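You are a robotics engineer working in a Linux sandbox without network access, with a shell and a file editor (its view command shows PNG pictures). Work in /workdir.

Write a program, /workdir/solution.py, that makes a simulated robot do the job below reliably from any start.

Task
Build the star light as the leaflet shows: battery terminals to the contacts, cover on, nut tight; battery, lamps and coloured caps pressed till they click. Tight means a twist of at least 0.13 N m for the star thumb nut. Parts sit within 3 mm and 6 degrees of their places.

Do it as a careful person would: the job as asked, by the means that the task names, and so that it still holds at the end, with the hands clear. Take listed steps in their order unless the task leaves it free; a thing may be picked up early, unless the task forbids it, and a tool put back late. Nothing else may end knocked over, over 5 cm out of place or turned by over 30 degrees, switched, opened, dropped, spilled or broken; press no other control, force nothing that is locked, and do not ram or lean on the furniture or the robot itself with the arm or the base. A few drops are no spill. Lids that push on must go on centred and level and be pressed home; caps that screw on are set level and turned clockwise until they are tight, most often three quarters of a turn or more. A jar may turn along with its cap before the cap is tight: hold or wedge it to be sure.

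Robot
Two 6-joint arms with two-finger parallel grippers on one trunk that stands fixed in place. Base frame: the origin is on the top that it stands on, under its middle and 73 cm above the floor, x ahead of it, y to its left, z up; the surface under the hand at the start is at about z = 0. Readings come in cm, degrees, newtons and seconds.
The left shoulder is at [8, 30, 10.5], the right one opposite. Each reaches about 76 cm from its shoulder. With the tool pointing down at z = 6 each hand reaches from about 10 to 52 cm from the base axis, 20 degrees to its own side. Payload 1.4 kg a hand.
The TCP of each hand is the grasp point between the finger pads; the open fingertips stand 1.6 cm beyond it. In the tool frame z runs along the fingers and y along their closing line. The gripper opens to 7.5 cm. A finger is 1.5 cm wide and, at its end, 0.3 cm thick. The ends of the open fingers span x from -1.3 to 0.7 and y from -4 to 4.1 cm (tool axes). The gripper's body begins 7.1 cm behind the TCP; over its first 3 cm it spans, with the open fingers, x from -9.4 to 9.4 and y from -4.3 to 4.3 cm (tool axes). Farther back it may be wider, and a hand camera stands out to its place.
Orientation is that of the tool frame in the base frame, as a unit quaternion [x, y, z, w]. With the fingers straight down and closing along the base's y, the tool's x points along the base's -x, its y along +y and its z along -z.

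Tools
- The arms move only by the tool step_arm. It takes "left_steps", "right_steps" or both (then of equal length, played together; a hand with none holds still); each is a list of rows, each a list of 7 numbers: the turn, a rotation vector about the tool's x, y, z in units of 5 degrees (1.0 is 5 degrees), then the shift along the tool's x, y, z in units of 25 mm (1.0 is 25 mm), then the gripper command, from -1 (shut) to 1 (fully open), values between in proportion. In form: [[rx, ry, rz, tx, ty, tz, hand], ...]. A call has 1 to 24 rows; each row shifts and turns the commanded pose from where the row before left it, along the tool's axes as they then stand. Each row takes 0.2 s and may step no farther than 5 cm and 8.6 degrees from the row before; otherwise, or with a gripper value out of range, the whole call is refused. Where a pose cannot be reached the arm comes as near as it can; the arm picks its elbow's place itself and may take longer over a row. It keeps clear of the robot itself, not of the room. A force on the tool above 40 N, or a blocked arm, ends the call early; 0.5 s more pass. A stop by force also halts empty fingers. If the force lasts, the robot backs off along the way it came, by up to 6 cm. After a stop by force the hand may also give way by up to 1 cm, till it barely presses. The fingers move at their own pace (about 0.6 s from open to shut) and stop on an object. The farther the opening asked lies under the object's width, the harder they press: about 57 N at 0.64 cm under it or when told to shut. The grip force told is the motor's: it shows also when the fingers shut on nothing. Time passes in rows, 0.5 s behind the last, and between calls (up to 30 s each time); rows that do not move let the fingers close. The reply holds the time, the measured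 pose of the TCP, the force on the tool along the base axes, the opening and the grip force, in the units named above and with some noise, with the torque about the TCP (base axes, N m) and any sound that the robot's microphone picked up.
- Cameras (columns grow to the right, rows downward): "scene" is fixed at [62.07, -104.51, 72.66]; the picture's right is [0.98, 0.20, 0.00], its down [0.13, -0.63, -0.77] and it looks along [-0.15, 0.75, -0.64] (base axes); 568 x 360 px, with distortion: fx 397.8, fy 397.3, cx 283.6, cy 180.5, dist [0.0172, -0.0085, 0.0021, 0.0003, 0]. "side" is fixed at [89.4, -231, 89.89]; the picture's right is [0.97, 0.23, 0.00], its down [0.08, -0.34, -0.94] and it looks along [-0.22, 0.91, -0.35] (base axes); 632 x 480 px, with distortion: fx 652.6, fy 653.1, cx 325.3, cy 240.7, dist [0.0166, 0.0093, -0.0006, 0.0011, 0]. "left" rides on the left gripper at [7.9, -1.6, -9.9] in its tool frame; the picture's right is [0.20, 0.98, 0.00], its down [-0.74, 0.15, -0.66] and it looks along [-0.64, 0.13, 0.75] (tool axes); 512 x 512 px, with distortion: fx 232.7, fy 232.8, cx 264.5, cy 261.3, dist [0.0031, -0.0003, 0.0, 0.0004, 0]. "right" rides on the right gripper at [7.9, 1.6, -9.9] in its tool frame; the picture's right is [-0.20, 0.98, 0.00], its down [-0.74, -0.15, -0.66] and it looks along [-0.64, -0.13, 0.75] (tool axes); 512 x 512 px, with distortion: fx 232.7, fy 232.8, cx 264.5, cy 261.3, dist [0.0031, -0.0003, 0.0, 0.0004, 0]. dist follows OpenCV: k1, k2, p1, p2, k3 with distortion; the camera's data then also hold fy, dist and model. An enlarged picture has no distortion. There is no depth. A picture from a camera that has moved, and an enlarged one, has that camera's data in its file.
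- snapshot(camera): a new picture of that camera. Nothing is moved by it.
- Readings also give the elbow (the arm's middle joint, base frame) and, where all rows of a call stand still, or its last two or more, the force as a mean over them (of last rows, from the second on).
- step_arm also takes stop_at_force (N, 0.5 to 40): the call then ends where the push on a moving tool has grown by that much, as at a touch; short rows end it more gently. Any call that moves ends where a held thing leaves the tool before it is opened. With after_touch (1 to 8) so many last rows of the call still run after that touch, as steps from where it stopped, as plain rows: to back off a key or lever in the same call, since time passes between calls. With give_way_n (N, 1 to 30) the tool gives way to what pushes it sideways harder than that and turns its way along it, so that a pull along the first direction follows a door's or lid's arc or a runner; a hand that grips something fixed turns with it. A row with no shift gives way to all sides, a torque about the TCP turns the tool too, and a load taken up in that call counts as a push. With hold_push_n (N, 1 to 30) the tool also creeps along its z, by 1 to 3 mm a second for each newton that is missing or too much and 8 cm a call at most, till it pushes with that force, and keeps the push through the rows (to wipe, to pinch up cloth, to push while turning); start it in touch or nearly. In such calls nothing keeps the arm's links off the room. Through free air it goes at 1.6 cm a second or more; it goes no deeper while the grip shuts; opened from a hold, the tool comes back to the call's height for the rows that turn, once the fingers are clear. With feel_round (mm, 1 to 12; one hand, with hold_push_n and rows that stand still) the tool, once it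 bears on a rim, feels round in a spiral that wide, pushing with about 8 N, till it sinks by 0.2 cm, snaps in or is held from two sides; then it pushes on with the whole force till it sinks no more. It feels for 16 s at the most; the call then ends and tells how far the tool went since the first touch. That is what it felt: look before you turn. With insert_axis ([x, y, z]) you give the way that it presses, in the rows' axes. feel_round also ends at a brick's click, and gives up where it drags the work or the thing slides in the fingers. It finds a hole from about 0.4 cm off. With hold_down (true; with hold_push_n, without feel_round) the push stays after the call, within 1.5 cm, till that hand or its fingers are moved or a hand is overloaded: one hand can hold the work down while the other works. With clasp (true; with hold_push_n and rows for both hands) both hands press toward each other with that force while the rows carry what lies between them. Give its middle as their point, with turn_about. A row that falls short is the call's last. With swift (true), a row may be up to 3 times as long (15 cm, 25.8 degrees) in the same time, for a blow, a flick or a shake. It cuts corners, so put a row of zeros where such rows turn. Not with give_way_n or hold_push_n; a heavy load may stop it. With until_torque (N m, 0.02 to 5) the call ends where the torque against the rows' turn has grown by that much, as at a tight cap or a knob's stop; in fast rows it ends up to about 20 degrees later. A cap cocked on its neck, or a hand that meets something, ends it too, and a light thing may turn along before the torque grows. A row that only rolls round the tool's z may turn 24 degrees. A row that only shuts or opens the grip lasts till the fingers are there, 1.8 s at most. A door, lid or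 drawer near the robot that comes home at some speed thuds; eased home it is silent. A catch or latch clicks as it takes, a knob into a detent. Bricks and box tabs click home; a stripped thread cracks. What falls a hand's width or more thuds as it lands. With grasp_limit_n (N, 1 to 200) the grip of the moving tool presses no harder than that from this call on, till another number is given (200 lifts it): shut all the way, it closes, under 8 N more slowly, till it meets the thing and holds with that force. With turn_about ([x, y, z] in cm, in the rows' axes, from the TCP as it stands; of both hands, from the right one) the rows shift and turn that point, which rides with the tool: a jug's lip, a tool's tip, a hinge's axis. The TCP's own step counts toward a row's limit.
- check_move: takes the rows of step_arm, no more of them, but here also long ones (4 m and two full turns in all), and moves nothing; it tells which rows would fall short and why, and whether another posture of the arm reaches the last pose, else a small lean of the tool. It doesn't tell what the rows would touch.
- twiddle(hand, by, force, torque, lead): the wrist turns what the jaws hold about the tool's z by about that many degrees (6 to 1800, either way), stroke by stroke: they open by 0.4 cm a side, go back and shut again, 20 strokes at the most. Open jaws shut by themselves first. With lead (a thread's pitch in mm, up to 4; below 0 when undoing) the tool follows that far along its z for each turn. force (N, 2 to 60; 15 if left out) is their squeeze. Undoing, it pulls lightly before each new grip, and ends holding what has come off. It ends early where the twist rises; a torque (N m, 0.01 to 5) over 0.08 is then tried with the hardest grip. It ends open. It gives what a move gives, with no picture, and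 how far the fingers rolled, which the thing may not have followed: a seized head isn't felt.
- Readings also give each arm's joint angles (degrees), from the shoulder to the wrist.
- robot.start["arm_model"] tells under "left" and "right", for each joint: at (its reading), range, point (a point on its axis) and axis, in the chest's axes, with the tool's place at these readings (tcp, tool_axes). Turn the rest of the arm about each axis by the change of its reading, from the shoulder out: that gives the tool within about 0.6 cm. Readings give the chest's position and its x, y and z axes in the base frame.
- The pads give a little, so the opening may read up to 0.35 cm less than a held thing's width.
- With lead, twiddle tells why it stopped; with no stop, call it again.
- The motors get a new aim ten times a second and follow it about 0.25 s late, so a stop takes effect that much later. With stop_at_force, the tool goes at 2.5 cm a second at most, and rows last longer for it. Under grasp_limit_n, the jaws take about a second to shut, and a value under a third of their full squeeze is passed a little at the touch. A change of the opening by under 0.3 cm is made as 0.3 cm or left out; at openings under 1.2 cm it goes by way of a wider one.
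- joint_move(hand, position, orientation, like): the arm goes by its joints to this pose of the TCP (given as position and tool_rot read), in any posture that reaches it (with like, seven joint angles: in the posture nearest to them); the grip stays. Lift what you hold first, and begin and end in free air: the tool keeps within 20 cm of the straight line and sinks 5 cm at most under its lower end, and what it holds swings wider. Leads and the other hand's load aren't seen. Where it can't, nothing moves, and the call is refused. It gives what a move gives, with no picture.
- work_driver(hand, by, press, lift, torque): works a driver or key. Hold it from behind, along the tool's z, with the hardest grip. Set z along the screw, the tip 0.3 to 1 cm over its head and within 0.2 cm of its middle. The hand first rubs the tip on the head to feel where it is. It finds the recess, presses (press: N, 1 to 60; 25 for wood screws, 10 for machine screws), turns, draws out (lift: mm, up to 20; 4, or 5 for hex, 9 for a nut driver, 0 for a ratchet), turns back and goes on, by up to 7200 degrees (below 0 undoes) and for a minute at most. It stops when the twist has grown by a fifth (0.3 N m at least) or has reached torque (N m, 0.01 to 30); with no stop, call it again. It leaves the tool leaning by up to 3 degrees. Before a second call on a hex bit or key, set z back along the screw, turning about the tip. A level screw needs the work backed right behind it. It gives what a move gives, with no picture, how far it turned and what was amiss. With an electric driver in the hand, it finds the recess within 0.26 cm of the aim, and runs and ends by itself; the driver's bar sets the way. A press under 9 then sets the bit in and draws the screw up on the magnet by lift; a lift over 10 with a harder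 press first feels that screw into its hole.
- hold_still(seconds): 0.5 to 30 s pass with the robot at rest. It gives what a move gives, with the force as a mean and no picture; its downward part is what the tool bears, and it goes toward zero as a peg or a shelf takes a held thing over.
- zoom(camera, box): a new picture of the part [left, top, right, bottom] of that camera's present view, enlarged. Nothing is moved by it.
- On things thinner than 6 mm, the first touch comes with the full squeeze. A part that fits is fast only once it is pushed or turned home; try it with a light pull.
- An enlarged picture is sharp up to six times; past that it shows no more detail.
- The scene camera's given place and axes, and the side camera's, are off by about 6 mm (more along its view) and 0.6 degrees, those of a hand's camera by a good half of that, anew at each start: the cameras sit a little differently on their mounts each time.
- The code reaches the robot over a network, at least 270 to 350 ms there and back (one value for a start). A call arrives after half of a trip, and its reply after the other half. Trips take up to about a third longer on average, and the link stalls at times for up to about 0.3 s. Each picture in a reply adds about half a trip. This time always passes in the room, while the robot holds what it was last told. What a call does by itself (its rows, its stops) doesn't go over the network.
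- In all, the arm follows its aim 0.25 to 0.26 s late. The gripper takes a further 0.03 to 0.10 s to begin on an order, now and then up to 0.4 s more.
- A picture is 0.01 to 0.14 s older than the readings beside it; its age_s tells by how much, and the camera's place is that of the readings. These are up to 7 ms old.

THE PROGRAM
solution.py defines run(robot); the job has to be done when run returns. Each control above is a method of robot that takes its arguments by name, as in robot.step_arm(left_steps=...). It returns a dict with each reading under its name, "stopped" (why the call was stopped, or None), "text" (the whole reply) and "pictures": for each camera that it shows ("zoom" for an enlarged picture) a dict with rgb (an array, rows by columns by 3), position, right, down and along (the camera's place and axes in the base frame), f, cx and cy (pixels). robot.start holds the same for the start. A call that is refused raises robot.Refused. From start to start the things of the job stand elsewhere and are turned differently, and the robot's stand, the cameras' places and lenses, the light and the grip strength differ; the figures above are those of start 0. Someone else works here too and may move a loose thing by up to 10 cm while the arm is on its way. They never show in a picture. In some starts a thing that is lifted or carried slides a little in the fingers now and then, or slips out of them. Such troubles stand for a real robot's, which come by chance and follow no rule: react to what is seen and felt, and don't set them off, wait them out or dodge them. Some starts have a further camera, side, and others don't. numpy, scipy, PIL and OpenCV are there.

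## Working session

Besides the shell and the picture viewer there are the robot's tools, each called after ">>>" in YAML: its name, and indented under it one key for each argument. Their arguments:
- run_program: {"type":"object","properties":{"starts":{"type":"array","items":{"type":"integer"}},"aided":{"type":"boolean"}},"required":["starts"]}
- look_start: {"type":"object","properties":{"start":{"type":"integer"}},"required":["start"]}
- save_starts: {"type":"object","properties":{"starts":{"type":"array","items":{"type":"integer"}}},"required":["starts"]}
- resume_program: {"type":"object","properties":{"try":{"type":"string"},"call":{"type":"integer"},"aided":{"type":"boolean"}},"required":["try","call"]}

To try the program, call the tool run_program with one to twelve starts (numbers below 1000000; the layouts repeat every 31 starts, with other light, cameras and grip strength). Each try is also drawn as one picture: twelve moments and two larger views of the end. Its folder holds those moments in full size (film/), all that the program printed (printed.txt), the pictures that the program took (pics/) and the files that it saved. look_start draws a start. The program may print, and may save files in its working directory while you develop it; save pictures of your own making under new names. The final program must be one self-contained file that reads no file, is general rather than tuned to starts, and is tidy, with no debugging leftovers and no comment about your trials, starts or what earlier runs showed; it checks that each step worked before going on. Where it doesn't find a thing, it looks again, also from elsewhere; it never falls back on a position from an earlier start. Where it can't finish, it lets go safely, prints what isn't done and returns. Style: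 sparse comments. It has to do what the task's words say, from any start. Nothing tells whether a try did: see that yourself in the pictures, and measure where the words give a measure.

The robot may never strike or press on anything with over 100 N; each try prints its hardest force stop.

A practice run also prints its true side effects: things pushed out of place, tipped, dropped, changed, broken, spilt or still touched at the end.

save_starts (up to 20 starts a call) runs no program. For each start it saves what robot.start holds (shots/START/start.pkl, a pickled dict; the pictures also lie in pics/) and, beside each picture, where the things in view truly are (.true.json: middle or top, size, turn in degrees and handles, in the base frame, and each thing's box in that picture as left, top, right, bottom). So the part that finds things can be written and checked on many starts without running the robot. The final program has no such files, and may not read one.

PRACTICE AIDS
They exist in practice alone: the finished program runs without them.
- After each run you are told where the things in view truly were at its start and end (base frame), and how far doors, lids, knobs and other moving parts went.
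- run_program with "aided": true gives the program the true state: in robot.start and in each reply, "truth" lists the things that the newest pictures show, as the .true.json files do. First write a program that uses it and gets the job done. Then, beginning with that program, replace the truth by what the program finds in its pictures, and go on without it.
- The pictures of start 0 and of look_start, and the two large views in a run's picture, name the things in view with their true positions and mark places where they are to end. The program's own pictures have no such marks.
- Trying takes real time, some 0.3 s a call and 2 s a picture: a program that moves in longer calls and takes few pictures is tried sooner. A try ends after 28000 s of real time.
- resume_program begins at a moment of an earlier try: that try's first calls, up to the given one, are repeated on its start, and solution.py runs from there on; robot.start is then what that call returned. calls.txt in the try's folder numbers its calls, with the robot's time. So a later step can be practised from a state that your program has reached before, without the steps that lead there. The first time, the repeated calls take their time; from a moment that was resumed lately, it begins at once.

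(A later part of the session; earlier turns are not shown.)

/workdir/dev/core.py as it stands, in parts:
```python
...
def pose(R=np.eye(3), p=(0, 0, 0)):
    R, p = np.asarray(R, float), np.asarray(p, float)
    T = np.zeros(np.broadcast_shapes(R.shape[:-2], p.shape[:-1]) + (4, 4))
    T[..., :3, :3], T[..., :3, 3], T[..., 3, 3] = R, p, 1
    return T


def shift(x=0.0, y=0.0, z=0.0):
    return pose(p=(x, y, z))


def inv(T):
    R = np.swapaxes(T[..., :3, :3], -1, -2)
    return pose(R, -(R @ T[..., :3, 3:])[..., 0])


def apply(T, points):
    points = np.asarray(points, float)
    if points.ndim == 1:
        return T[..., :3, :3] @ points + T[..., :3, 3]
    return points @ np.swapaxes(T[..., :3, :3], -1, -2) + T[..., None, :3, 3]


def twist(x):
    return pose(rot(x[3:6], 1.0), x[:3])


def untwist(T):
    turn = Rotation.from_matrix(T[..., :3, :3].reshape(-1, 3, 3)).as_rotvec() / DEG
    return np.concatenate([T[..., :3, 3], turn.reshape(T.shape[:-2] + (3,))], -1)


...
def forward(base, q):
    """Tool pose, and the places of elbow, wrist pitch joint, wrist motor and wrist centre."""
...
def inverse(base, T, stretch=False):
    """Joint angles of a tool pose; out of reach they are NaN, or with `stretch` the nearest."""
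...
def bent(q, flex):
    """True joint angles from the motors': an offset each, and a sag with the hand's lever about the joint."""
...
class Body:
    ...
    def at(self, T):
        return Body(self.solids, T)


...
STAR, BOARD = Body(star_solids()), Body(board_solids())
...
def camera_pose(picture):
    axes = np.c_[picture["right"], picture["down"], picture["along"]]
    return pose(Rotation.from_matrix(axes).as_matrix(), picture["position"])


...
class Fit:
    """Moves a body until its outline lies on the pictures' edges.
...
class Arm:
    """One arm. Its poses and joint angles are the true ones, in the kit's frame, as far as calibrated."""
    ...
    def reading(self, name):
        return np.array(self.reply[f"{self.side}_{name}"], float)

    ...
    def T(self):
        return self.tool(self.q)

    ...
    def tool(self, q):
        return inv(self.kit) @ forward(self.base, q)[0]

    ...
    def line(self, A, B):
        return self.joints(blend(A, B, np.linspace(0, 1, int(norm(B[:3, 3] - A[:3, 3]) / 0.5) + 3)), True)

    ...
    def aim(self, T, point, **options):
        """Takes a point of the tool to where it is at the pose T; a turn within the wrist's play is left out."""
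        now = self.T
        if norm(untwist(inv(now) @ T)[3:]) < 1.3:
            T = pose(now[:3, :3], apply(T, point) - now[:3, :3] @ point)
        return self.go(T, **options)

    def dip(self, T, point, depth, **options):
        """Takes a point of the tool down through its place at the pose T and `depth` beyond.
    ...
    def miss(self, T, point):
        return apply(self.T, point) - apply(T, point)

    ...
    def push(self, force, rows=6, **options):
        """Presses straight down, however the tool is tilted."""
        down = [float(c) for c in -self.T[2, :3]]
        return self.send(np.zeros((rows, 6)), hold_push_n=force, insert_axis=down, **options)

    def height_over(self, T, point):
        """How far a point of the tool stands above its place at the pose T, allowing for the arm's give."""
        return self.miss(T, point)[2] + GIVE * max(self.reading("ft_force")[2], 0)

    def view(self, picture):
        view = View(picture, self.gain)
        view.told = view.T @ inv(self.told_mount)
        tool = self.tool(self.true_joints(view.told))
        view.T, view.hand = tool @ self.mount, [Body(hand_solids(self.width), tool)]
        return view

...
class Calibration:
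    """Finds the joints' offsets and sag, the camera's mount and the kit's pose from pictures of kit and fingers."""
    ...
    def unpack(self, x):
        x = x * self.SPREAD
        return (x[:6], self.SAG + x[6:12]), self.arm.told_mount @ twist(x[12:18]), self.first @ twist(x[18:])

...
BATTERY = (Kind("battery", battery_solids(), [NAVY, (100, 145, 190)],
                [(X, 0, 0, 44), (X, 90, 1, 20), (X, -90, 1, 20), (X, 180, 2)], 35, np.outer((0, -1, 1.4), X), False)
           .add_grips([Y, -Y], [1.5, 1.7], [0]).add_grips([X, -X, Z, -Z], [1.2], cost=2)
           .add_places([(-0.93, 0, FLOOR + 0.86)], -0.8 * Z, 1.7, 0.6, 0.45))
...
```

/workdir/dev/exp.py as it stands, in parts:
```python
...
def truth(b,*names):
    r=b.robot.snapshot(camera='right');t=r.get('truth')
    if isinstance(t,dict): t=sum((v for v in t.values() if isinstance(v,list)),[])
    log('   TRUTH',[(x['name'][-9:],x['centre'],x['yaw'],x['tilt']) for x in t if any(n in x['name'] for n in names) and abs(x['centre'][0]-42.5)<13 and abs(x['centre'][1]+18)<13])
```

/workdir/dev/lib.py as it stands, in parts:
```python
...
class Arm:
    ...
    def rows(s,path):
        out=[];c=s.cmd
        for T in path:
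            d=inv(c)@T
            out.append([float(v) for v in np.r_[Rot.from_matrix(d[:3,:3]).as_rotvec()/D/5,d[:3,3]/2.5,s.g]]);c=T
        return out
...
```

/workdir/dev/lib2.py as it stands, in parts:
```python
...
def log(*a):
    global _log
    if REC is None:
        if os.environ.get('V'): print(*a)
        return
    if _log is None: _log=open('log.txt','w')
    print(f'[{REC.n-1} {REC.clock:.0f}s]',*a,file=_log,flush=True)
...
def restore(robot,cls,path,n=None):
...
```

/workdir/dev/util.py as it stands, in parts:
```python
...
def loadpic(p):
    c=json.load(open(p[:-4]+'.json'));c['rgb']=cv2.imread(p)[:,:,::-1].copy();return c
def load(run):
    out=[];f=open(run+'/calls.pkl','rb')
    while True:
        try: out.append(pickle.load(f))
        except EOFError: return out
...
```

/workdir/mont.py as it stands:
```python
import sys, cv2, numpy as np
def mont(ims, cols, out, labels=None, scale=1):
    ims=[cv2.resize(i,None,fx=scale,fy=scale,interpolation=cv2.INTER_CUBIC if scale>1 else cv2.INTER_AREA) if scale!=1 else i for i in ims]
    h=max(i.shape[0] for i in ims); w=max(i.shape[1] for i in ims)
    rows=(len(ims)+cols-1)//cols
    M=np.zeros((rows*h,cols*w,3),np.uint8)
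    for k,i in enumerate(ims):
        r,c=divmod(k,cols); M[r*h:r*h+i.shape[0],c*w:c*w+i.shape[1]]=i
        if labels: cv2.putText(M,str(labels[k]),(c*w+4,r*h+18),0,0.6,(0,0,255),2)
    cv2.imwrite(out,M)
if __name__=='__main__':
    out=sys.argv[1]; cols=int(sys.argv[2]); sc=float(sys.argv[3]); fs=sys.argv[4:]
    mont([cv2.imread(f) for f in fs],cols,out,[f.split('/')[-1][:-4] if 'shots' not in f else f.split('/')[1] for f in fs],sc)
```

View /workdir/m.png

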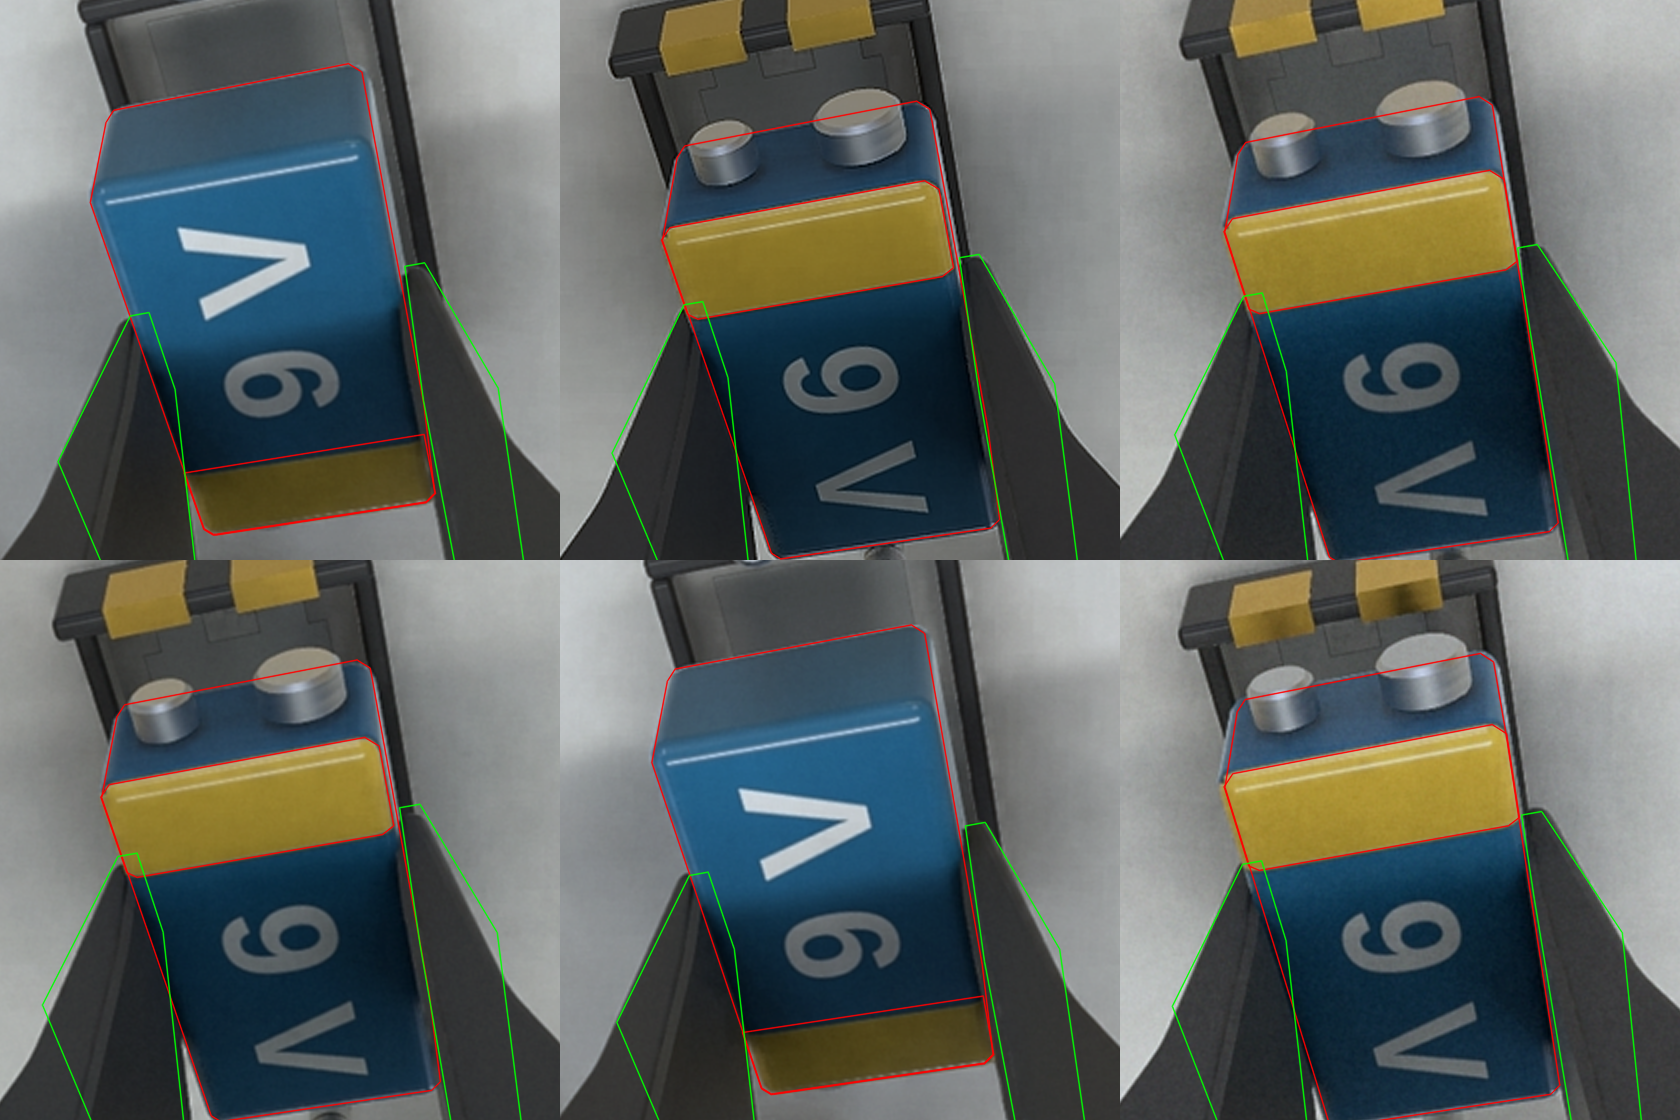

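```bash
cd /workdir && cat > solution.py <<'E'
import sys; sys.path.insert(0,'/workdir/dev')
from exp import *
def run(robot):
    b=restore(robot,Builder,'/workdir/runs/023_start1/cp47.pkl',61);a=b.arm
    def tr(tag):
        log(tag,a.T[:3,3],a.reading('ft_force'),a.width);truth(b,'block','case')
    a.push(8,3,feel_round=7);tr('felt7');log(a.reply['text'][-400:])
    a.push(10);tr('10');a.push(17);tr('17')
E
```

```text
(no output)
```

>>> resume_program:
  try: "023_start1"
  call: 61
  aided: true

```text
start 1: the program ran to its end; ended at 136 s after 6 calls; force stops 0; side effects: wk battery is still touched; picture: runs/025_start1/film.png
truly, at the start (base frame, cm): star battery cover middle [25.5, 4.0, 2.1], turned 128.0 degrees; block battery middle [15.8, -4.7, 1.8], turned -141.0 degrees; star thumb nut middle [18.0, -13.3, 1.6], turned 26.0 degrees; push-in lamp middle [20.5, -1.1, 1.7], turned -64.0 degrees; red lamp cap middle [50.7, -41.9, 2.8], turned -103.0 degrees; push-in lamp middle [35.2, -0.6, 1.7], turned -36.0 degrees; green lamp cap middle [52.9, -34.4, 2.8], turned 146.0 degrees; push-in lamp middle [20.0, -6.5, 1.7], turned -16.0 degrees; yellow lamp cap middle [59.0, -29.5, 2.8], turned -13.0 degrees; push-in lamp middle [32.8, 18.8, 0.8], turned 74.0 degrees; blue lamp cap middle [55.6, -47.4, 2.8], turned -100.0 degrees; push-in lamp middle [26.7, 10.2, 1.7], turned -99.0 degrees; pink lamp cap middle [68.9, -36.5, 2.8], turned 176.0 degrees; kraft party bag middle [45.8, 23.3, 6.5]; star light case middle [43.6, -17.2, 3.3], turned -45.0 degrees; star light kit board middle [43.3, -17.5, 1.1], turned -45.0 degrees
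truly, at the end (base frame, cm): star battery cover middle [25.5, 4.0, 2.1], turned 128.0 degrees; block battery middle [41.6, -17.9, 3.8], turned -44.0 degrees; star thumb nut middle [18.0, -13.3, 1.6], turned 26.0 degrees; push-in lamp middle [20.5, -1.2, 1.7], turned -66.0 degrees; red lamp cap middle [50.7, -41.9, 2.8], turned -103.0 degrees; push-in lamp middle [35.3, -0.6, 1.7], turned -38.0 degrees; green lamp cap middle [52.9, -34.4, 2.8], turned 146.0 degrees; push-in lamp middle [20.1, -6.5, 1.7], turned -11.0 degrees; yellow lamp cap middle [59.0, -29.5, 2.8], turned -13.0 degrees; push-in lamp middle [32.8, 18.8, 0.8], turned 74.0 degrees; blue lamp cap middle [55.6, -47.4, 2.8], turned -100.0 degrees; push-in lamp middle [26.7, 10.1, 1.7], turned -96.0 degrees; pink lamp cap middle [68.9, -36.5, 2.8], turned 176.0 degrees; star light case middle [43.6, -17.2, 3.3], turned -45.0 degrees; star light kit board middle [43.3, -17.5, 1.1], turned -45.0 degrees; favour box middle [10.5, 58.2, 3.3], turned 50.0 degrees
```

```bash
cd /workdir && cat runs/025_start1/log.txt
```

```text
[62 130s] felt7 [-1.21 -0.25  5.17] [-1.1 -5.   5.7] 2.52
[63 130s]    TRUTH [('k battery', [41.5, -17.9, 4.0], -45.0, 4), ('ight case', [43.6, -17.2, 3.3], -45.0, 0)]
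[63 130s] : [0.07, 0.05, 0.01]
right_grip_width: 2.52
right_grasp_force: 32.6
right_joint angles: [26.2, 20.0, 0.0, 97.4, 62.5, 91.0, -111.3]
right_elbow: [15.91, -25.09, 35.3]
right joints allow a turn about the tool's z of: [240.0, 0.0]
the right tool went since the first touch: [-0.23, -0.07, 0.15]
chest position: [-0.0, -0.02, 10.51]
chest axes: [[1.0, 0.0, 0.0001], [0.0, 1.0, 0.0], [-0.0001, 0.0, 1.0]]
[64 133s] 10 [-1.21 -0.23  5.15] [-0.7 -4.3  8.3] 2.52
[65 133s]    TRUTH [('k battery', [41.5, -17.9, 4.0], -45.0, 4), ('ight case', [43.6, -17.2, 3.3], -45.0, 0)]
[66 135s] 17 [-1.12 -0.18  4.89] [ 2.1 -1.5 17.6] 2.52
[67 135s]    TRUTH [('k battery', [41.6, -17.9, 3.8], -44.0, 2), ('ight case', [43.6, -17.2, 3.3], -45.0, 0)]
```

```bash
cd /workdir && cat > solution.py <<'E'
import sys; sys.path.insert(0,'/workdir/dev')
from exp import *
def run(robot):
    b=restore(robot,Builder,'/workdir/runs/023_start1/cp47.pkl',61);a=b.arm
    tip=np.array([0,0,2.3]);T0=shift(-.04,.06,-.38)@a.T
    for dx,dy in ((0,0),(0,.08),(0,.16),(0,.24),(0,.32),(0,.4),(.15,.16),(-.15,.16),(.3,.16),(-.3,.16)):
        T=shift(dx,dy)@T0
        a.aim(shift(z=1.0)@T,tip)
        a.dip(shift(z=.6)@T,tip,.5,stop_at_force=6)
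        log('PECK',dx,dy,a.miss(T0,tip),a.height_over(T0,tip).round(2),a.reading('ft_force'),untwist(inv(T0)@a.T)[3:]);truth(b,'block')
E
```

```text
(no output)
```

>>> resume_program:
  try: "023_start1"
  call: 61
  aided: true

```text
start 1: the program ran to its end; ended at 182 s after 58 calls; force stops 0; side effects: wk battery is still touched; picture: runs/026_start1/film.png
truly, at the start (base frame, cm): star battery cover middle [25.5, 4.0, 2.1], turned 128.0 degrees; block battery middle [15.8, -4.7, 1.8], turned -141.0 degrees; star thumb nut middle [18.0, -13.3, 1.6], turned 26.0 degrees; push-in lamp middle [20.5, -1.1, 1.7], turned -64.0 degrees; red lamp cap middle [50.7, -41.9, 2.8], turned -103.0 degrees; push-in lamp middle [35.2, -0.6, 1.7], turned -36.0 degrees; green lamp cap middle [52.9, -34.4, 2.8], turned 146.0 degrees; push-in lamp middle [20.0, -6.5, 1.7], turned -16.0 degrees; yellow lamp cap middle [59.0, -29.5, 2.8], turned -13.0 degrees; push-in lamp middle [32.8, 18.8, 0.8], turned 74.0 degrees; blue lamp cap middle [55.6, -47.4, 2.8], turned -100.0 degrees; push-in lamp middle [26.7, 10.2, 1.7], turned -99.0 degrees; pink lamp cap middle [68.9, -36.5, 2.8], turned 176.0 degrees; kraft party bag middle [45.8, 23.3, 6.5]; star light case middle [43.6, -17.2, 3.3], turned -45.0 degrees; star light kit board middle [43.3, -17.5, 1.1], turned -45.0 degrees
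truly, at the end (base frame, cm): star battery cover middle [25.5, 4.0, 2.1], turned 128.0 degrees; block battery middle [41.8, -17.7, 4.0], turned -44.0 degrees; star thumb nut middle [18.0, -13.3, 1.6], turned 26.0 degrees; push-in lamp middle [20.5, -1.2, 1.7], turned -66.0 degrees; red lamp cap middle [50.7, -41.9, 2.8], turned -103.0 degrees; push-in lamp middle [35.3, -0.6, 1.7], turned -38.0 degrees; green lamp cap middle [52.9, -34.3, 2.8], turned 146.0 degrees; push-in lamp middle [20.1, -6.5, 1.7], turned -11.0 degrees; yellow lamp cap middle [59.0, -29.5, 2.8], turned -13.0 degrees; push-in lamp middle [32.8, 18.8, 0.8], turned 74.0 degrees; blue lamp cap middle [55.6, -47.4, 2.8], turned -100.0 degrees; push-in lamp middle [26.7, 10.1, 1.7], turned -96.0 degrees; pink lamp cap middle [68.9, -36.5, 2.8], turned 176.0 degrees; star light case middle [43.6, -17.2, 3.3], turned -45.0 degrees; star light kit board middle [43.3, -17.5, 1.1], turned -45.0 degrees; favour box middle [10.5, 58.2, 3.3], turned 50.0 degrees
```

```bash
cd /workdir && cat runs/026_start1/log.txt
```

```text
[62 114s]   dip [ 0.06  0.06 -0.  ] 0.12
[63 115s]   dip [0.03 0.06 0.  ] 0.13
[64 116s]   dip [0.01 0.05 0.  ] 0.14
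[65 118s]   dip [-0.08  0.    0.  ] 0.1
[66 119s]   dip [ 0.   -0.05 -0.  ] 0.11
[67 120s]   dip [ 0.03 -0.06 -0.  ] 0.12
[69 123s]    STOP step_arm stopped in row 4 (right hand): the force on the tool changed by as much as was asked; the commanded pose now lies on the row's line, as far along as the tool got
[69 123s] PECK 0 0 [ 0.   -0.01  0.44] 0.44 [-3.4 -0.8 -1.2] [-0.44 -0.44 -0.  ]
[70 123s]    TRUTH [('k battery', [41.7, -17.8, 3.8], -44.0, 2)]
[71 125s]   dip [-0.04  0.06  0.  ] 0.39
[72 126s]   dip [ 0.04 -0.08  0.  ] 0.41
[73 127s]   dip [-0.06 -0.07  0.  ] 0.41
[74 128s]   dip [-0.08 -0.03 -0.  ] 0.53
[75 129s]   dip [ 0.01 -0.03  0.  ] 0.48
[76 131s] PECK 0 0.08 [-0.    0.15  0.2 ] 0.24 [-3.2 -2.5  1.5] [-1.59 -0.82  0.04]
[77 131s]    TRUTH [('k battery', [41.9, -17.7, 3.6], -44.0, 3)]
[78 133s]   dip [-0.03 -0.23 -0.  ] 0.06
[79 134s]   dip [-0.03 -0.04  0.  ] 0.2
[80 135s]   dip [ 0.01 -0.03 -0.  ] 0.21
[81 137s]    STOP step_arm stopped in row 5 (right hand): the force on the tool changed by as much as was asked; the commanded pose now lies on the row's line, as far along as the tool got
[81 137s] PECK 0 0.16 [0.02 0.02 0.44] 0.47 [0.3 0.8 1.3] [-1.4  -0.65  0.04]
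[82 137s]    TRUTH [('k battery', [41.7, -17.8, 3.8], -44.0, 3)]
[83 139s]   dip [ 0.03 -0.15 -0.  ] 0.22
[84 140s]   dip [-0.08 -0.   -0.  ] 0.22
[85 142s]   dip [-0.   -0.02 -0.  ] 0.25
[86 143s] PECK 0 0.24 [-0.03  0.26  0.32] 0.32 [-5.4 -2.  -0.5] [-1.04 -0.68 -0.21]
[87 143s]    TRUTH [('k battery', [41.9, -17.7, 3.7], -44.0, 3)]
[88 145s]   dip [0.06 0.21 0.  ] 0.23
[89 146s]   dip [0.   0.02 0.  ] 0.17
[90 148s] PECK 0 0.32 [-0.05  0.2   0.44] 0.44 [-1.9 -0.6  0.3] [-1.6  -0.81 -0.21]
[91 148s]    TRUTH [('k battery', [41.9, -17.7, 3.8], -44.0, 4)]
[92 150s]   dip [-0.07 -0.24 -0.  ] 0.02
[93 151s]   dip [ 0.01 -0.03 -0.  ] 0.17
[94 153s] PECK 0 0.4 [-0.03  0.26  0.24] 0.24 [-3.6 -2.5 -0.9] [-1.55 -0.71  0.05]
[95 153s]    TRUTH [('k battery', [41.9, -17.6, 3.6], -45.0, 3)]
[96 154s]   dip [-0.09 -0.14 -0.  ] 0.21
[97 156s]   dip [ 0.02 -0.   -0.  ] 0.31
[98 158s] PECK 0.15 0.16 [0.07 0.27 0.19] 0.21 [-2.6 -0.9  1. ] [-1.09 -0.53  0.26]
[99 158s]    TRUTH [('k battery', [41.9, -17.7, 3.6], -45.0, 3)]
[100 159s]   dip [0.07 0.07 0.  ] 0.01
[101 160s]   dip [0.04 0.04 0.  ] 0.11
[102 161s]   dip [ 0.07  0.01 -0.  ] 0.15
[103 162s]   dip [0.01 0.07 0.  ] 0.2
[104 164s]   dip [-0.01 -0.01 -0.  ] 0.27
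[105 165s] PECK -0.15 0.16 [-0.15  0.02  0.41] 0.43 [-3.1 -1.4  0.9] [-1.6  -0.56 -0.1 ]
[106 165s]    TRUTH [('k battery', [41.7, -17.8, 3.8], -45.0, 3)]
[107 167s]   dip [-0.18 -0.37  0.  ] 0.07
[108 169s]   dip [-0.03  0.02 -0.  ] 0.25
[109 171s] PECK 0.3 0.16 [0.18 0.17 0.18] 0.25 [0.1 1.6 2.8] [-1.38 -0.91  0.4 ]
[110 171s]    TRUTH [('k battery', [41.9, -17.7, 3.6], -45.0, 3)]
[111 172s]   dip [ 0.16 -0.   -0.  ] 0.15
[112 174s]   dip [ 0.14 -0.01  0.  ] 0.14
[113 175s]   dip [ 0.11 -0.01 -0.  ] 0.14
[114 176s]   dip [0.08 0.01 0.  ] 0.16
[115 177s]   dip [ 0.08  0.   -0.  ] 0.17
[116 179s]   dip [ 0.07 -0.   -0.  ] 0.15
[118 181s] PECK -0.3 0.16 [-0.25  0.21  0.53] 0.59 [ 0.  -1.9  2. ] [-0.72  1.56 -0.95]
[119 181s]    TRUTH [('k battery', [41.8, -17.7, 4.0], -44.0, 3)]
```

```bash
cd /workdir && ls runs/024_start1/pics runs/026_start1/pics | head -40; cat > dev/t35.py <<'E'
from util import *
import lib2
st=pickle.load(open('/workdir/runs/023_start1/cp47.pkl','rb'))
class R: start=st['start']
a=Arm(R,'right');vars(a).update(st['arm']);a.reply=dict(a.reply,right_grip_width=2.52)
print(R.start['arm_model']['right'] if 'arm_model' in R.start else '')
ih=inv(pickle.load(open('/workdir/runs/023_start1/d0050_hand.pkl','rb'))['tool'])@pickle.load(open('/workdir/runs/023_start1/d0050_hand.pkl','rb'))['bodies'][0]
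for f in ['/workdir/runs/023_start1/pics/051_right.png','/workdir/runs/023_start1/pics/052_zoom.png']+sorted(glob.glob('/workdir/runs/024_start1/pics/*_right.png'))[:2]+sorted(glob.glob('/workdir/runs/024_start1/pics/*_zoom.png'))[:1]+sorted(glob.glob('/workdir/runs/026_start1/pics/*_right.png')):
    v=a.view(loadpic(f));tool=v.hand[0].T;load_=[BATTERY.shape.at(tool@ih)]
    fit=Fit(STAR,[v],[BOARD]+load_,[0.3,0.3,0.1,0.4,0.4,0.4],pose(p=(-.9,0,3)),(12,6,4,3),step=3)
    print(f[-32:],round(fit.support,2),'holder',apply(fit.T,(-.93,0,3.36)),untwist(fit.T)[3:],'batt',(tool@ih)[:3,3],'rel',untwist(inv(fit.T@BATTERY.places[0])@tool@ih))
E
cd dev && python3 t35.py
```

```text
runs/024_start1/pics:
080_right.json
080_right.png
081_zoom.json
081_zoom.png
082_zoom.json
082_zoom.png
084_right.json
084_right.png
086_right.json
086_right.png
089_right.json
089_right.png
091_right.json
091_right.png
093_right.json
093_right.png
095_right.json
095_right.png

runs/026_start1/pics:
089_right.json
089_right.png
098_right.json
098_right.png
103_right.json
103_right.png
109_right.json
109_right.png
114_right.json
114_right.png
118_right.json
118_right.png
123_right.json
123_right.png
131_right.json
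131_right.png
135_right.json
135_right.png
145_right.json
{'at': [0.26, 24.96, 0.0, 71.86, 82.76, 89.56, 0.72], 'range': [[-148.0, 173.0], [-88.0, 118.0], [0.0, 0.0], [2.0, 175.0], [-88.0, 88.0], [2.0, 178.0], [-118.0, 118.0]], 'point': [[6.0, -30.0, -4.09], [8.0, -29.99, 0.0], [8.0, -29.99, 0.0], [19.14, -29.94, 23.94], [44.18, -29.82, 26.99], [48.18, -29.81, 19.62], [44.26, -29.8, 16.06]], 'axis': [[0.0, 0.0, 1.0], [-0.0046, 1.0, 0.0], [0.0, 0.0, 0.0], [-0.0046, 1.0, 0.0], [-0.0046, 1.0, 0.0], [-1.0, -0.0046, -0.0074], [0.0074, 0.0077, -0.9999]], 'slides': [False, False, False, False, False, False, False], 'tcp': [39.96, -29.66, 2.93], 'tool_axes': [[-0.9999, 0.0079, -0.0073], [0.0078, 0.9999, 0.0078], [0.0074, 0.0077, -0.9999]]}
ns/023_start1/pics/051_right.png 0.71 holder [-0.76  0.2   3.4 ] [ 0.08 -0.13  0.11] batt [-28.95  -9.46   7.3 ] rel [-28.2   -9.61   3.98  -2.35  -0.25 -97.99]
uns/023_start1/pics/052_zoom.png 0.0 holder [-0.93  0.    3.36] [0. 0. 0.] batt [-28.93  -9.46   7.29] rel [-28.    -9.46   3.93  -2.15  -0.3  -97.85]
ns/024_start1/pics/080_right.png 0.75 holder [-0.72 -0.02  3.2 ] [-0.17  0.37 -0.31] batt [-0.76 -0.22  3.59] rel [-0.05 -0.2   0.38 -0.75 -0.38  0.41]
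ns/024_start1/pics/084_right.png 0.75 holder [-0.76 -0.01  3.16] [-0.2   0.4  -0.26] batt [-0.8  -0.21  3.54] rel [-0.05 -0.2   0.38 -0.8  -0.38  0.42]
uns/024_start1/pics/081_zoom.png 0.47 holder [-0.7  -0.01  3.22] [-0.31 -0.01 -0.17] batt [-0.76 -0.22  3.59] rel [-0.06 -0.21  0.37 -0.61  0.    0.28]
ns/026_start1/pics/089_right.png 0.74 holder [-0.73 -0.05  3.25] [-0.19  0.31 -0.26] batt [-0.77 -0.18  3.65] rel [-0.05 -0.13  0.39 -1.18  0.1   0.37]
ns/026_start1/pics/098_right.png 0.72 holder [-0.8  -0.05  3.23] [-0.29  0.28 -0.23] batt [-0.79 -0.01  3.38] rel [ 0.01  0.04  0.15 -2.18  0.62  0.4 ]
ns/026_start1/pics/103_right.png 0.74 holder [-0.77  0.01  3.25] [-0.16  0.25 -0.2 ] batt [-0.79 -0.14  3.63] rel [-0.02 -0.15  0.38 -2.08  0.43  0.39]
ns/026_start1/pics/109_right.png 0.73 holder [-0.85  0.08  3.26] [-0.17  0.25 -0.05] batt [-0.83  0.14  3.5 ] rel [ 0.02  0.06  0.24 -1.82  0.38  0.42]
ns/026_start1/pics/114_right.png 0.74 holder [-0.85 -0.01  3.24] [-0.23  0.26 -0.1 ] batt [-0.85  0.02  3.57] rel [-0.    0.03  0.33 -2.39  0.63  0.42]
ns/026_start1/pics/118_right.png 0.73 holder [-0.8   0.04  3.25] [-0.15  0.25 -0.12] batt [-0.81  0.12  3.41] rel [-0.01  0.08  0.16 -2.3   0.49  0.28]
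ns/026_start1/pics/123_right.png 0.74 holder [-0.76  0.03  3.23] [-0.19  0.2  -0.17] batt [-0.72  0.1   3.36] rel [ 0.04  0.07  0.13 -1.75  0.4   0.12]
ns/026_start1/pics/131_right.png 0.74 holder [-0.9   0.    3.21] [-0.27  0.27  0.01] batt [-0.95 -0.13  3.58] rel [-0.05 -0.13  0.37 -2.14  0.27  0.28]
ns/026_start1/pics/135_right.png 0.74 holder [-0.68 -0.02  3.25] [-0.18  0.21 -0.28] batt [-0.63  0.04  3.38] rel [ 0.05  0.06  0.13 -2.1   0.68  0.06]
ns/026_start1/pics/145_right.png 0.76 holder [-1.01  0.07  3.21] [-0.22  0.45  0.07] batt [-1.05  0.06  3.74] rel [-0.05 -0.01  0.53 -1.34 -2.01  1.14]
```

```bash
cd /workdir && cat > dev/t36.py <<'E'
from util import *
for run in sys.argv[1:]:
    C=load('/workdir/runs/'+run);last=None;M=[];m0=None
    for n,name,kw,d in C:
        if 'right_position' in d: last=pose(Rotation.from_quat(d['right_tool_rot']).as_matrix(),d['right_position']);ln=n
        p=d['pictures'].get('right') or d['pictures'].get('zoom')
        if p and (name!='zoom' or kw['camera']=='right'):
            m=inv(last)@camera_pose(p)
            if m0 is None: m0=m;print(p['position'],p['right'],d['right_position'],d['right_tool_rot'])
            elif name=='snapshot': M.append(untwist(m@inv(m0)))
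    M=np.array(M);print(run,len(M),'median',np.median(M,0).round(3),'mad',(1.48*np.median(abs(M-np.median(M,0)),0)).round(3))
E
cd dev && python3 t36.py 023_start1 023_start2 023_start10 023_start14 022_start0 022_start4 022_start6; cat ../runs/024_start1/pics/080_right.json
```

```text
[ 31.94 -28.13  23.29] [0.21 0.98 0.01] [39.97, -29.67, 13.42] [0.004, 1.0, 0.003, 0.003]
023_start1 110 median [-0.06  0.18  0.01  0.04  0.2   0.01] mad [0.03 0.09 0.02 0.13 0.07 0.08]
[ 32.1  -27.99  23.38] [0.21 0.98 0.01] [39.98, -29.67, 13.51] [0.005, 1.0, 0.004, 0.004]
023_start2 74 median [ 0.08 -0.06  0.01 -0.04 -0.04 -0.08] mad [0.06 0.17 0.04 0.14 0.17 0.24]
[ 31.99 -27.97  23.42] [0.21 0.98 0.01] [39.97, -29.7, 13.54] [0.004, 1.0, 0.004, 0.004]
023_start10 109 median [-0.02 -0.04  0.    0.01  0.04 -0.1 ] mad [0.06 0.08 0.03 0.14 0.13 0.1 ]
[ 13.38 -59.91  21.41] [ 0.21  0.98 -0.  ] [21.08, -61.7, 11.46] [0.005, 1.0, -0.002, -0.003]
023_start14 92 median [ 0.14 -0.06  0.02  0.03  0.04  0.04] mad [0.08 0.17 0.05 0.27 0.17 0.26]
[ 11.16 -50.61  23.23] [0.21 0.98 0.  ] [19.02, -52.38, 13.23] [0.005, 1.0, 0.001, -0.004]
022_start0 73 median [-0.11 -0.07  0.02  0.12 -0.01 -0.1 ] mad [0.06 0.11 0.05 0.18 0.19 0.4 ]
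[ 32.03 -28.05  22.98] [0.21 0.98 0.01] [39.93, -29.69, 13.12] [0.003, 1.0, 0.004, 0.004]
022_start4 96 median [ 0.12  0.01 -0.   -0.32  0.06 -0.07] mad [0.04 0.13 0.03 0.18 0.15 0.12]
[ 32.09 -28.05  22.19] [0.21 0.98 0.01] [39.99, -29.67, 12.37] [0.004, 1.0, 0.004, 0.004]
022_start6 70 median [ 0.08 -0.04 -0.   -0.02  0.05 -0.15] mad [0.11 0.1  0.05 0.21 0.19 0.27]
{"position": [46.81, -24.46, 15.04], "right": [-0.814, -0.5802, 0.027], "down": [-0.4119, 0.6094, 0.6774], "along": [-0.4095, 0.5403, -0.7351], "f": 232.7, "cx": 264.5, "cy": 261.3, "fy": 232.8, "dist": [0.0031, -0.0003, 0.0, 0.0004, 0], "model": "radial", "age_s": 0.046}
```

```bash
cd /workdir && cat > dev/t37.py <<'E'
from util import *
np.set_printoptions(precision=3)
base=np.array([6,-30,10.5])
for run in sys.argv[1:]:
    C=load('/workdir/runs/'+run);last=None;A=[];B=[];Q=[]
    for n,name,kw,d in C:
        if 'right_position' in d: last=pose(Rotation.from_quat(d['right_tool_rot']).as_matrix(),d['right_position']);q=np.array(d['right_joint angles'])[[0,1,3,4,5,6]]
        p=d['pictures'].get('right')
        if p: A.append(last);B.append(camera_pose(p));Q.append(q)
    A,B,Q=map(np.array,(A,B,Q));m0=inv(A[0])@B[0];F=forward(base,Q)[0]
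    def fit(A,B,m0,tag):
        f=lambda x:(untwist(inv(twist(x[:6])@A@twist(x[6:]))@B@inv(m0))*(1,1,1,.3,.3,.3)).ravel()
        r=least_squares(f,np.zeros(12),loss='soft_l1',f_scale=.03);e=f(r.x).reshape(-1,6)/(1,1,1,.3,.3,.3)
        print(run,tag,'B',r.x[:6],'M',r.x[6:],'res',1.48*np.median(abs(e),0))
    fit(A,B,m0,'cam~tcp');fit(F,A,np.eye(4),'tcp~fk ');fit(F,B,m0,'cam~fk ')
E
cd dev && python3 t37.py 023_start1 023_start2 023_start14 022_start4
```

```text
023_start1 cam~tcp B [-0.031 -0.122  0.007 -0.009 -0.055  0.065] M [-0.071  0.1    0.042  0.01   0.138  0.072] res [0.026 0.051 0.025 0.13  0.074 0.082]
023_start1 tcp~fk  B [-0.001 -0.005  0.002 -0.012  0.005 -0.001] M [ 0.002 -0.     0.001  0.004 -0.003  0.01 ] res [0.023 0.024 0.021 0.063 0.043 0.05 ]
023_start1 cam~fk  B [-0.033 -0.134  0.013 -0.029 -0.059  0.073] M [-0.07   0.102  0.051  0.013  0.125  0.086] res [0.03  0.063 0.038 0.108 0.058 0.068]
023_start2 cam~tcp B [ 0.103  0.055  0.02   0.016 -0.014 -0.005] M [ 0.061 -0.033  0.023 -0.044 -0.041 -0.101] res [0.064 0.074 0.028 0.128 0.165 0.209]
023_start2 tcp~fk  B [ 0.001  0.002 -0.003 -0.002  0.007 -0.005] M [ 0.004  0.006 -0.009 -0.006  0.006 -0.007] res [0.031 0.017 0.022 0.057 0.066 0.054]
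023_start2 cam~fk  B [ 0.102  0.06   0.023  0.022 -0.004 -0.014] M [ 0.068 -0.028  0.014 -0.043 -0.04  -0.106] res [0.057 0.073 0.039 0.159 0.146 0.213]
023_start14 cam~tcp B [ 0.127  0.042 -0.009  0.066 -0.079 -0.014] M [ 0.128 -0.043  0.018  0.024  0.03   0.001] res [0.067 0.087 0.039 0.191 0.171 0.23 ]
023_start14 tcp~fk  B [-0.006 -0.009  0.01  -0.004  0.004  0.009] M [-0.001 -0.002  0.005  0.005  0.     0.013] res [0.028 0.023 0.024 0.069 0.059 0.062]
023_start14 cam~fk  B [ 0.119  0.033  0.004  0.063 -0.08  -0.008] M [ 0.122 -0.046  0.03   0.025  0.028  0.003] res [0.069 0.089 0.043 0.19  0.137 0.266]
022_start4 cam~tcp B [ 0.072 -0.083 -0.018 -0.129 -0.007  0.05 ] M [ 0.046  0.013  0.008 -0.237  0.004 -0.027] res [0.037 0.057 0.032 0.147 0.101 0.119]
022_start4 tcp~fk  B [ 0.006  0.007  0.003 -0.006 -0.013 -0.015] M [-0.004  0.005  0.009 -0.025 -0.006 -0.021] res [0.019 0.021 0.027 0.061 0.068 0.059]
022_start4 cam~fk  B [ 0.074 -0.082 -0.021 -0.129 -0.02   0.045] M [ 0.043  0.017  0.01  -0.274 -0.005 -0.047] res [0.045 0.063 0.038 0.17  0.075 0.123]
```

```bash
cd /workdir && cat > dev/t38.py <<'E'
from util import *
np.set_printoptions(precision=3)
base=np.array([6,-30,10.5])
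for run in sys.argv[1:]:
    C=load('/workdir/runs/'+run);A=[];B=[];D=[];prev=None
    for n,name,kw,d in C:
        if 'right_position' in d: last=pose(Rotation.from_quat(d['right_tool_rot']).as_matrix(),d['right_position']);prev=None
        p=d['pictures'].get('right') or d['pictures'].get('zoom')
        if p:
            if prev is not None: D.append(untwist(inv(prev)@camera_pose(p)))
            prev=camera_pose(p)
            if name!='zoom': A.append(last);B.append(prev)
    A,B=np.array(A),np.array(B);m0=inv(A[0])@B[0]
    print(run,'successive pictures differ',np.percentile(abs(np.array(D)),90,0))
    cp=sorted(glob.glob(f'/workdir/runs/{run}/cp*.pkl'),key=lambda f:int(f.split('cp')[-1][:-4]))[0]
    st=pickle.load(open(cp,'rb'))
    class R: start=st['start']
    a=Arm(R,'right');vars(a).update(st['arm']);c=Calibration.__new__(Calibration);vars(c).update(st['cal'],arm=a)
    qc=inverse(base,B@inv(m0),True);qt=inverse(base,A,True);S=c.sights;ix=[abs(qc-s[0]).sum(1).argmin() for s in S]
    for tag,q in (('cam',qc),('tcp',qt)):
        c.sights=[(q[i],s[1],s[2]) for i,s in zip(ix,S)];r=least_squares(c.errors,c.x,loss='soft_l1',f_scale=2);flex,mount,kit=c.unpack(r.x)
        e=np.array([untwist(inv(forward(base,bent(s[0],flex))[0]@mount)@kit@s[1]) for s in c.sights])
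        print('  ',tag,len(S),'cost',round(r.cost,1),'res',e.std(0))
    print('  ',(qc-qt)[1:12].T.round(2))
E
cd dev && python3 t38.py 023_start1 023_start2 023_start14 023_start10 022_start4
```

```text
023_start1 successive pictures differ [0.017 0.02  0.015 0.022 0.042 0.046]
   cam 10 cost 26.0 res [0.111 0.098 0.116 0.191 0.169 0.153]
   tcp 10 cost 61.0 res [0.168 0.076 0.124 0.163 0.34  0.394]
   [[ 0.04 -0.63 -0.22  0.27  0.1   0.28  0.32  0.01  0.03 -0.2   0.16]
 [ 0.08  0.04  0.02  0.05 -0.45 -0.05 -0.39 -0.78 -0.39  0.17  0.08]
 [-0.16 -0.03 -0.1   0.17  0.47  0.29  0.44  1.64  0.86 -0.17 -0.12]
 [-0.12 -0.46  0.59  0.24 -0.22 -0.09  0.14 -0.93 -0.51  0.18  0.13]
 [-0.27 -0.58  0.16  0.22 -0.22  0.71  0.01  0.14  0.18 -0.25  0.2 ]
 [-0.12  0.06 -0.2  -0.01 -0.68  1.24 -0.07  0.11  0.5   0.37 -0.04]]
023_start2 successive pictures differ [0.017 0.018 0.018 0.037 0.039 0.044]
   cam 10 cost 19.6 res [0.083 0.116 0.043 0.153 0.096 0.12 ]
   tcp 10 cost 51.8 res [0.134 0.107 0.078 0.219 0.253 0.334]
   [[ 0.05  0.31  0.17  0.11 -0.2  -0.16 -0.24 -0.15 -0.   -0.34  0.09]
 [-0.07  0.08  0.13 -0.15  0.26  0.09  0.27  0.31  0.34  0.1   0.08]
 [ 0.12 -0.05 -0.13  0.14 -0.51 -0.24 -0.42 -0.6  -0.58 -0.02 -0.13]
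 [-0.36 -0.24  0.61 -0.36  0.05  0.54  0.14  0.28 -0.01  0.09 -0.03]
 [-0.35  0.36  0.26 -0.63  0.23  0.19 -0.36 -0.01 -0.14 -0.06 -0.07]
 [-0.01  0.58 -0.02 -0.25 -0.6   0.5  -0.74 -0.19 -0.23  0.22  0.52]]
023_start14 successive pictures differ [0.021 0.021 0.018 0.03  0.035 0.051]
   cam 9 cost 20.5 res [0.089 0.096 0.084 0.265 0.133 0.091]
   tcp 9 cost 31.4 res [0.087 0.059 0.073 0.283 0.19  0.301]
   [[ 0.13 -0.34 -0.19  0.37  0.18  0.03  0.09  0.11  0.16 -0.33  0.08]
 [-0.16  0.2  -0.07 -0.05  0.31  0.1   0.26  0.2   0.05 -0.05  0.04]
 [ 0.16 -0.08 -0.14  0.16 -0.26 -0.14 -0.25 -0.23  0.02  0.1   0.  ]
 [-0.06 -0.37  0.23 -0.38  0.56  0.06  0.29  0.16 -0.51  0.05 -0.39]
 [-0.16 -0.06  0.22  0.19  0.18 -0.39 -0.23  0.26 -0.28  0.06 -0.28]
 [ 0.55 -0.51  0.42  0.46  0.17  0.05 -0.65  0.13  0.76 -0.74  0.09]]
023_start10 successive pictures differ [0.014 0.012 0.013 0.03  0.042 0.051]
   cam 13 cost 32.5 res [0.124 0.093 0.124 0.172 0.146 0.185]
   tcp 13 cost 81.4 res [0.149 0.098 0.148 0.194 0.367 0.462]
   [[ 0.    0.35  0.12 -0.02  0.32  0.06  0.14  0.16  0.14  0.07  0.09]
 [-0.11 -0.34 -0.02  0.38  0.15  0.3   0.36  0.34  0.32  0.69  0.26]
 [ 0.24  0.48  0.04 -0.45 -0.17 -0.31 -0.38 -0.52 -0.59 -1.38 -0.35]
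 [-0.43 -0.54  0.7   0.29 -0.1   0.01  0.35  0.29  0.13  1.07  0.07]
 [-0.07  0.36  0.44  0.03 -0.36  0.4  -0.28 -0.02  0.57  0.12 -0.01]
 [-0.08  0.6  -0.09 -0.48 -0.8   0.71 -0.2  -0.22  0.26  0.38 -0.27]]
022_start4 successive pictures differ [0.014 0.013 0.013 0.021 0.028 0.038]
   cam 9 cost 20.8 res [0.059 0.092 0.103 0.195 0.189 0.168]
   tcp 9 cost 76.9 res [0.087 0.07  0.141 0.329 0.417 0.442]
   [[ 0.07 -0.04 -0.21  0.14  0.23 -0.03  0.02  0.07  0.07 -0.22 -0.08]
 [-0.01  0.    0.21 -0.02  0.17 -0.16 -0.13  0.11  0.13  0.22  0.46]
 [ 0.01  0.09 -0.21  0.03 -0.36  0.18 -0.04 -0.19 -0.4  -0.15 -0.58]
 [-0.21 -0.11  0.57 -0.3   1.19 -0.53  0.16 -0.23  0.12  0.31  0.24]
 [-0.51  0.34  0.48  0.18  0.38 -0.83  0.13  0.29 -0.35 -0.05  0.26]
 [ 0.37 -0.97  0.64  0.39  0.17 -0.54  0.07  0.    0.09 -0.56 -0.13]]
```

```bash
cd /workdir && cat > dev/t39.py <<'E'
from util import *
base=np.array([6,-30,10.5]);rows=[]
for run in sys.argv[1:]:
    C=load('/workdir/runs/'+run);A=[];B=[];H=[];hist=[]
    for n,name,kw,d in C:
        if 'right_position' in d: last=pose(Rotation.from_quat(d['right_tool_rot']).as_matrix(),d['right_position']);hist.append(inverse(base,last,True))
        p=d['pictures'].get('right')
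        if p:
            A.append(last);B.append(camera_pose(p));h=np.array(hist[::-1]);dd=h[0]-h
            H.append([dd[np.argmax(abs(dd[:,j])>1.5),j] for j in range(6)])
    A,B,H=np.array(A),np.array(B),np.array(H);m0=inv(A[0])@B[0]
    qt=inverse(base,A,True)
    f=lambda x:((inverse(base,B@inv(twist(x[:6])@m0),True)-qt-x[6:])*(2,2,1.5,1,1,.7)).ravel()
    x=least_squares(lambda x:np.r_[f(x),x[6:]*.1],np.zeros(12),loss='soft_l1',f_scale=.3).x;print(run,x)
    D=inverse(base,B@inv(twist(x[:6])@m0),True)-qt
    row=[]
    for j in range(6):
        im=np.full((260,300,3),255,np.uint8);cv2.line(im,(0,130),(300,130),(200,200,200));cv2.line(im,(0,0),(0,260),(0,0,0))
        for q,d,h in zip(qt[:,j],D[:,j],H[:,j]): cv2.circle(im,(int(10+280*(q-qt[:,j].min())/np.ptp(qt[:,j])),int(130-d*120)),2,(0,0,255) if h>0 else (255,0,0),-1)
        cv2.putText(im,f'J{j+1} {qt[:,j].min():.0f}..{qt[:,j].max():.0f}',(5,15),0,.5,(0,0,0));row.append(im)
    rows.append(np.hstack(row))
cv2.imwrite('/workdir/m.png',np.vstack(rows))
E
cd dev && python3 t39.py 023_start1 023_start2 023_start14 022_start4
```

```text
023_start1 [-0.09  0.11 -0.04  0.    0.06 -0.01 -0.01 -0.19  0.36 -0.17  0.12  0.  ]
023_start2 [ 0.06 -0.03  0.   -0.04 -0.   -0.08  0.01  0.22 -0.32  0.08 -0.02 -0.  ]
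023_start14 [ 0.14 -0.03  0.04  0.06  0.05 -0.05 -0.05  0.2  -0.33  0.12 -0.06  0.  ]
022_start4 [ 0.07  0.05 -0.03 -0.26 -0.03 -0.16 -0.05  0.2  -0.16  0.03  0.12 -0.  ]
```

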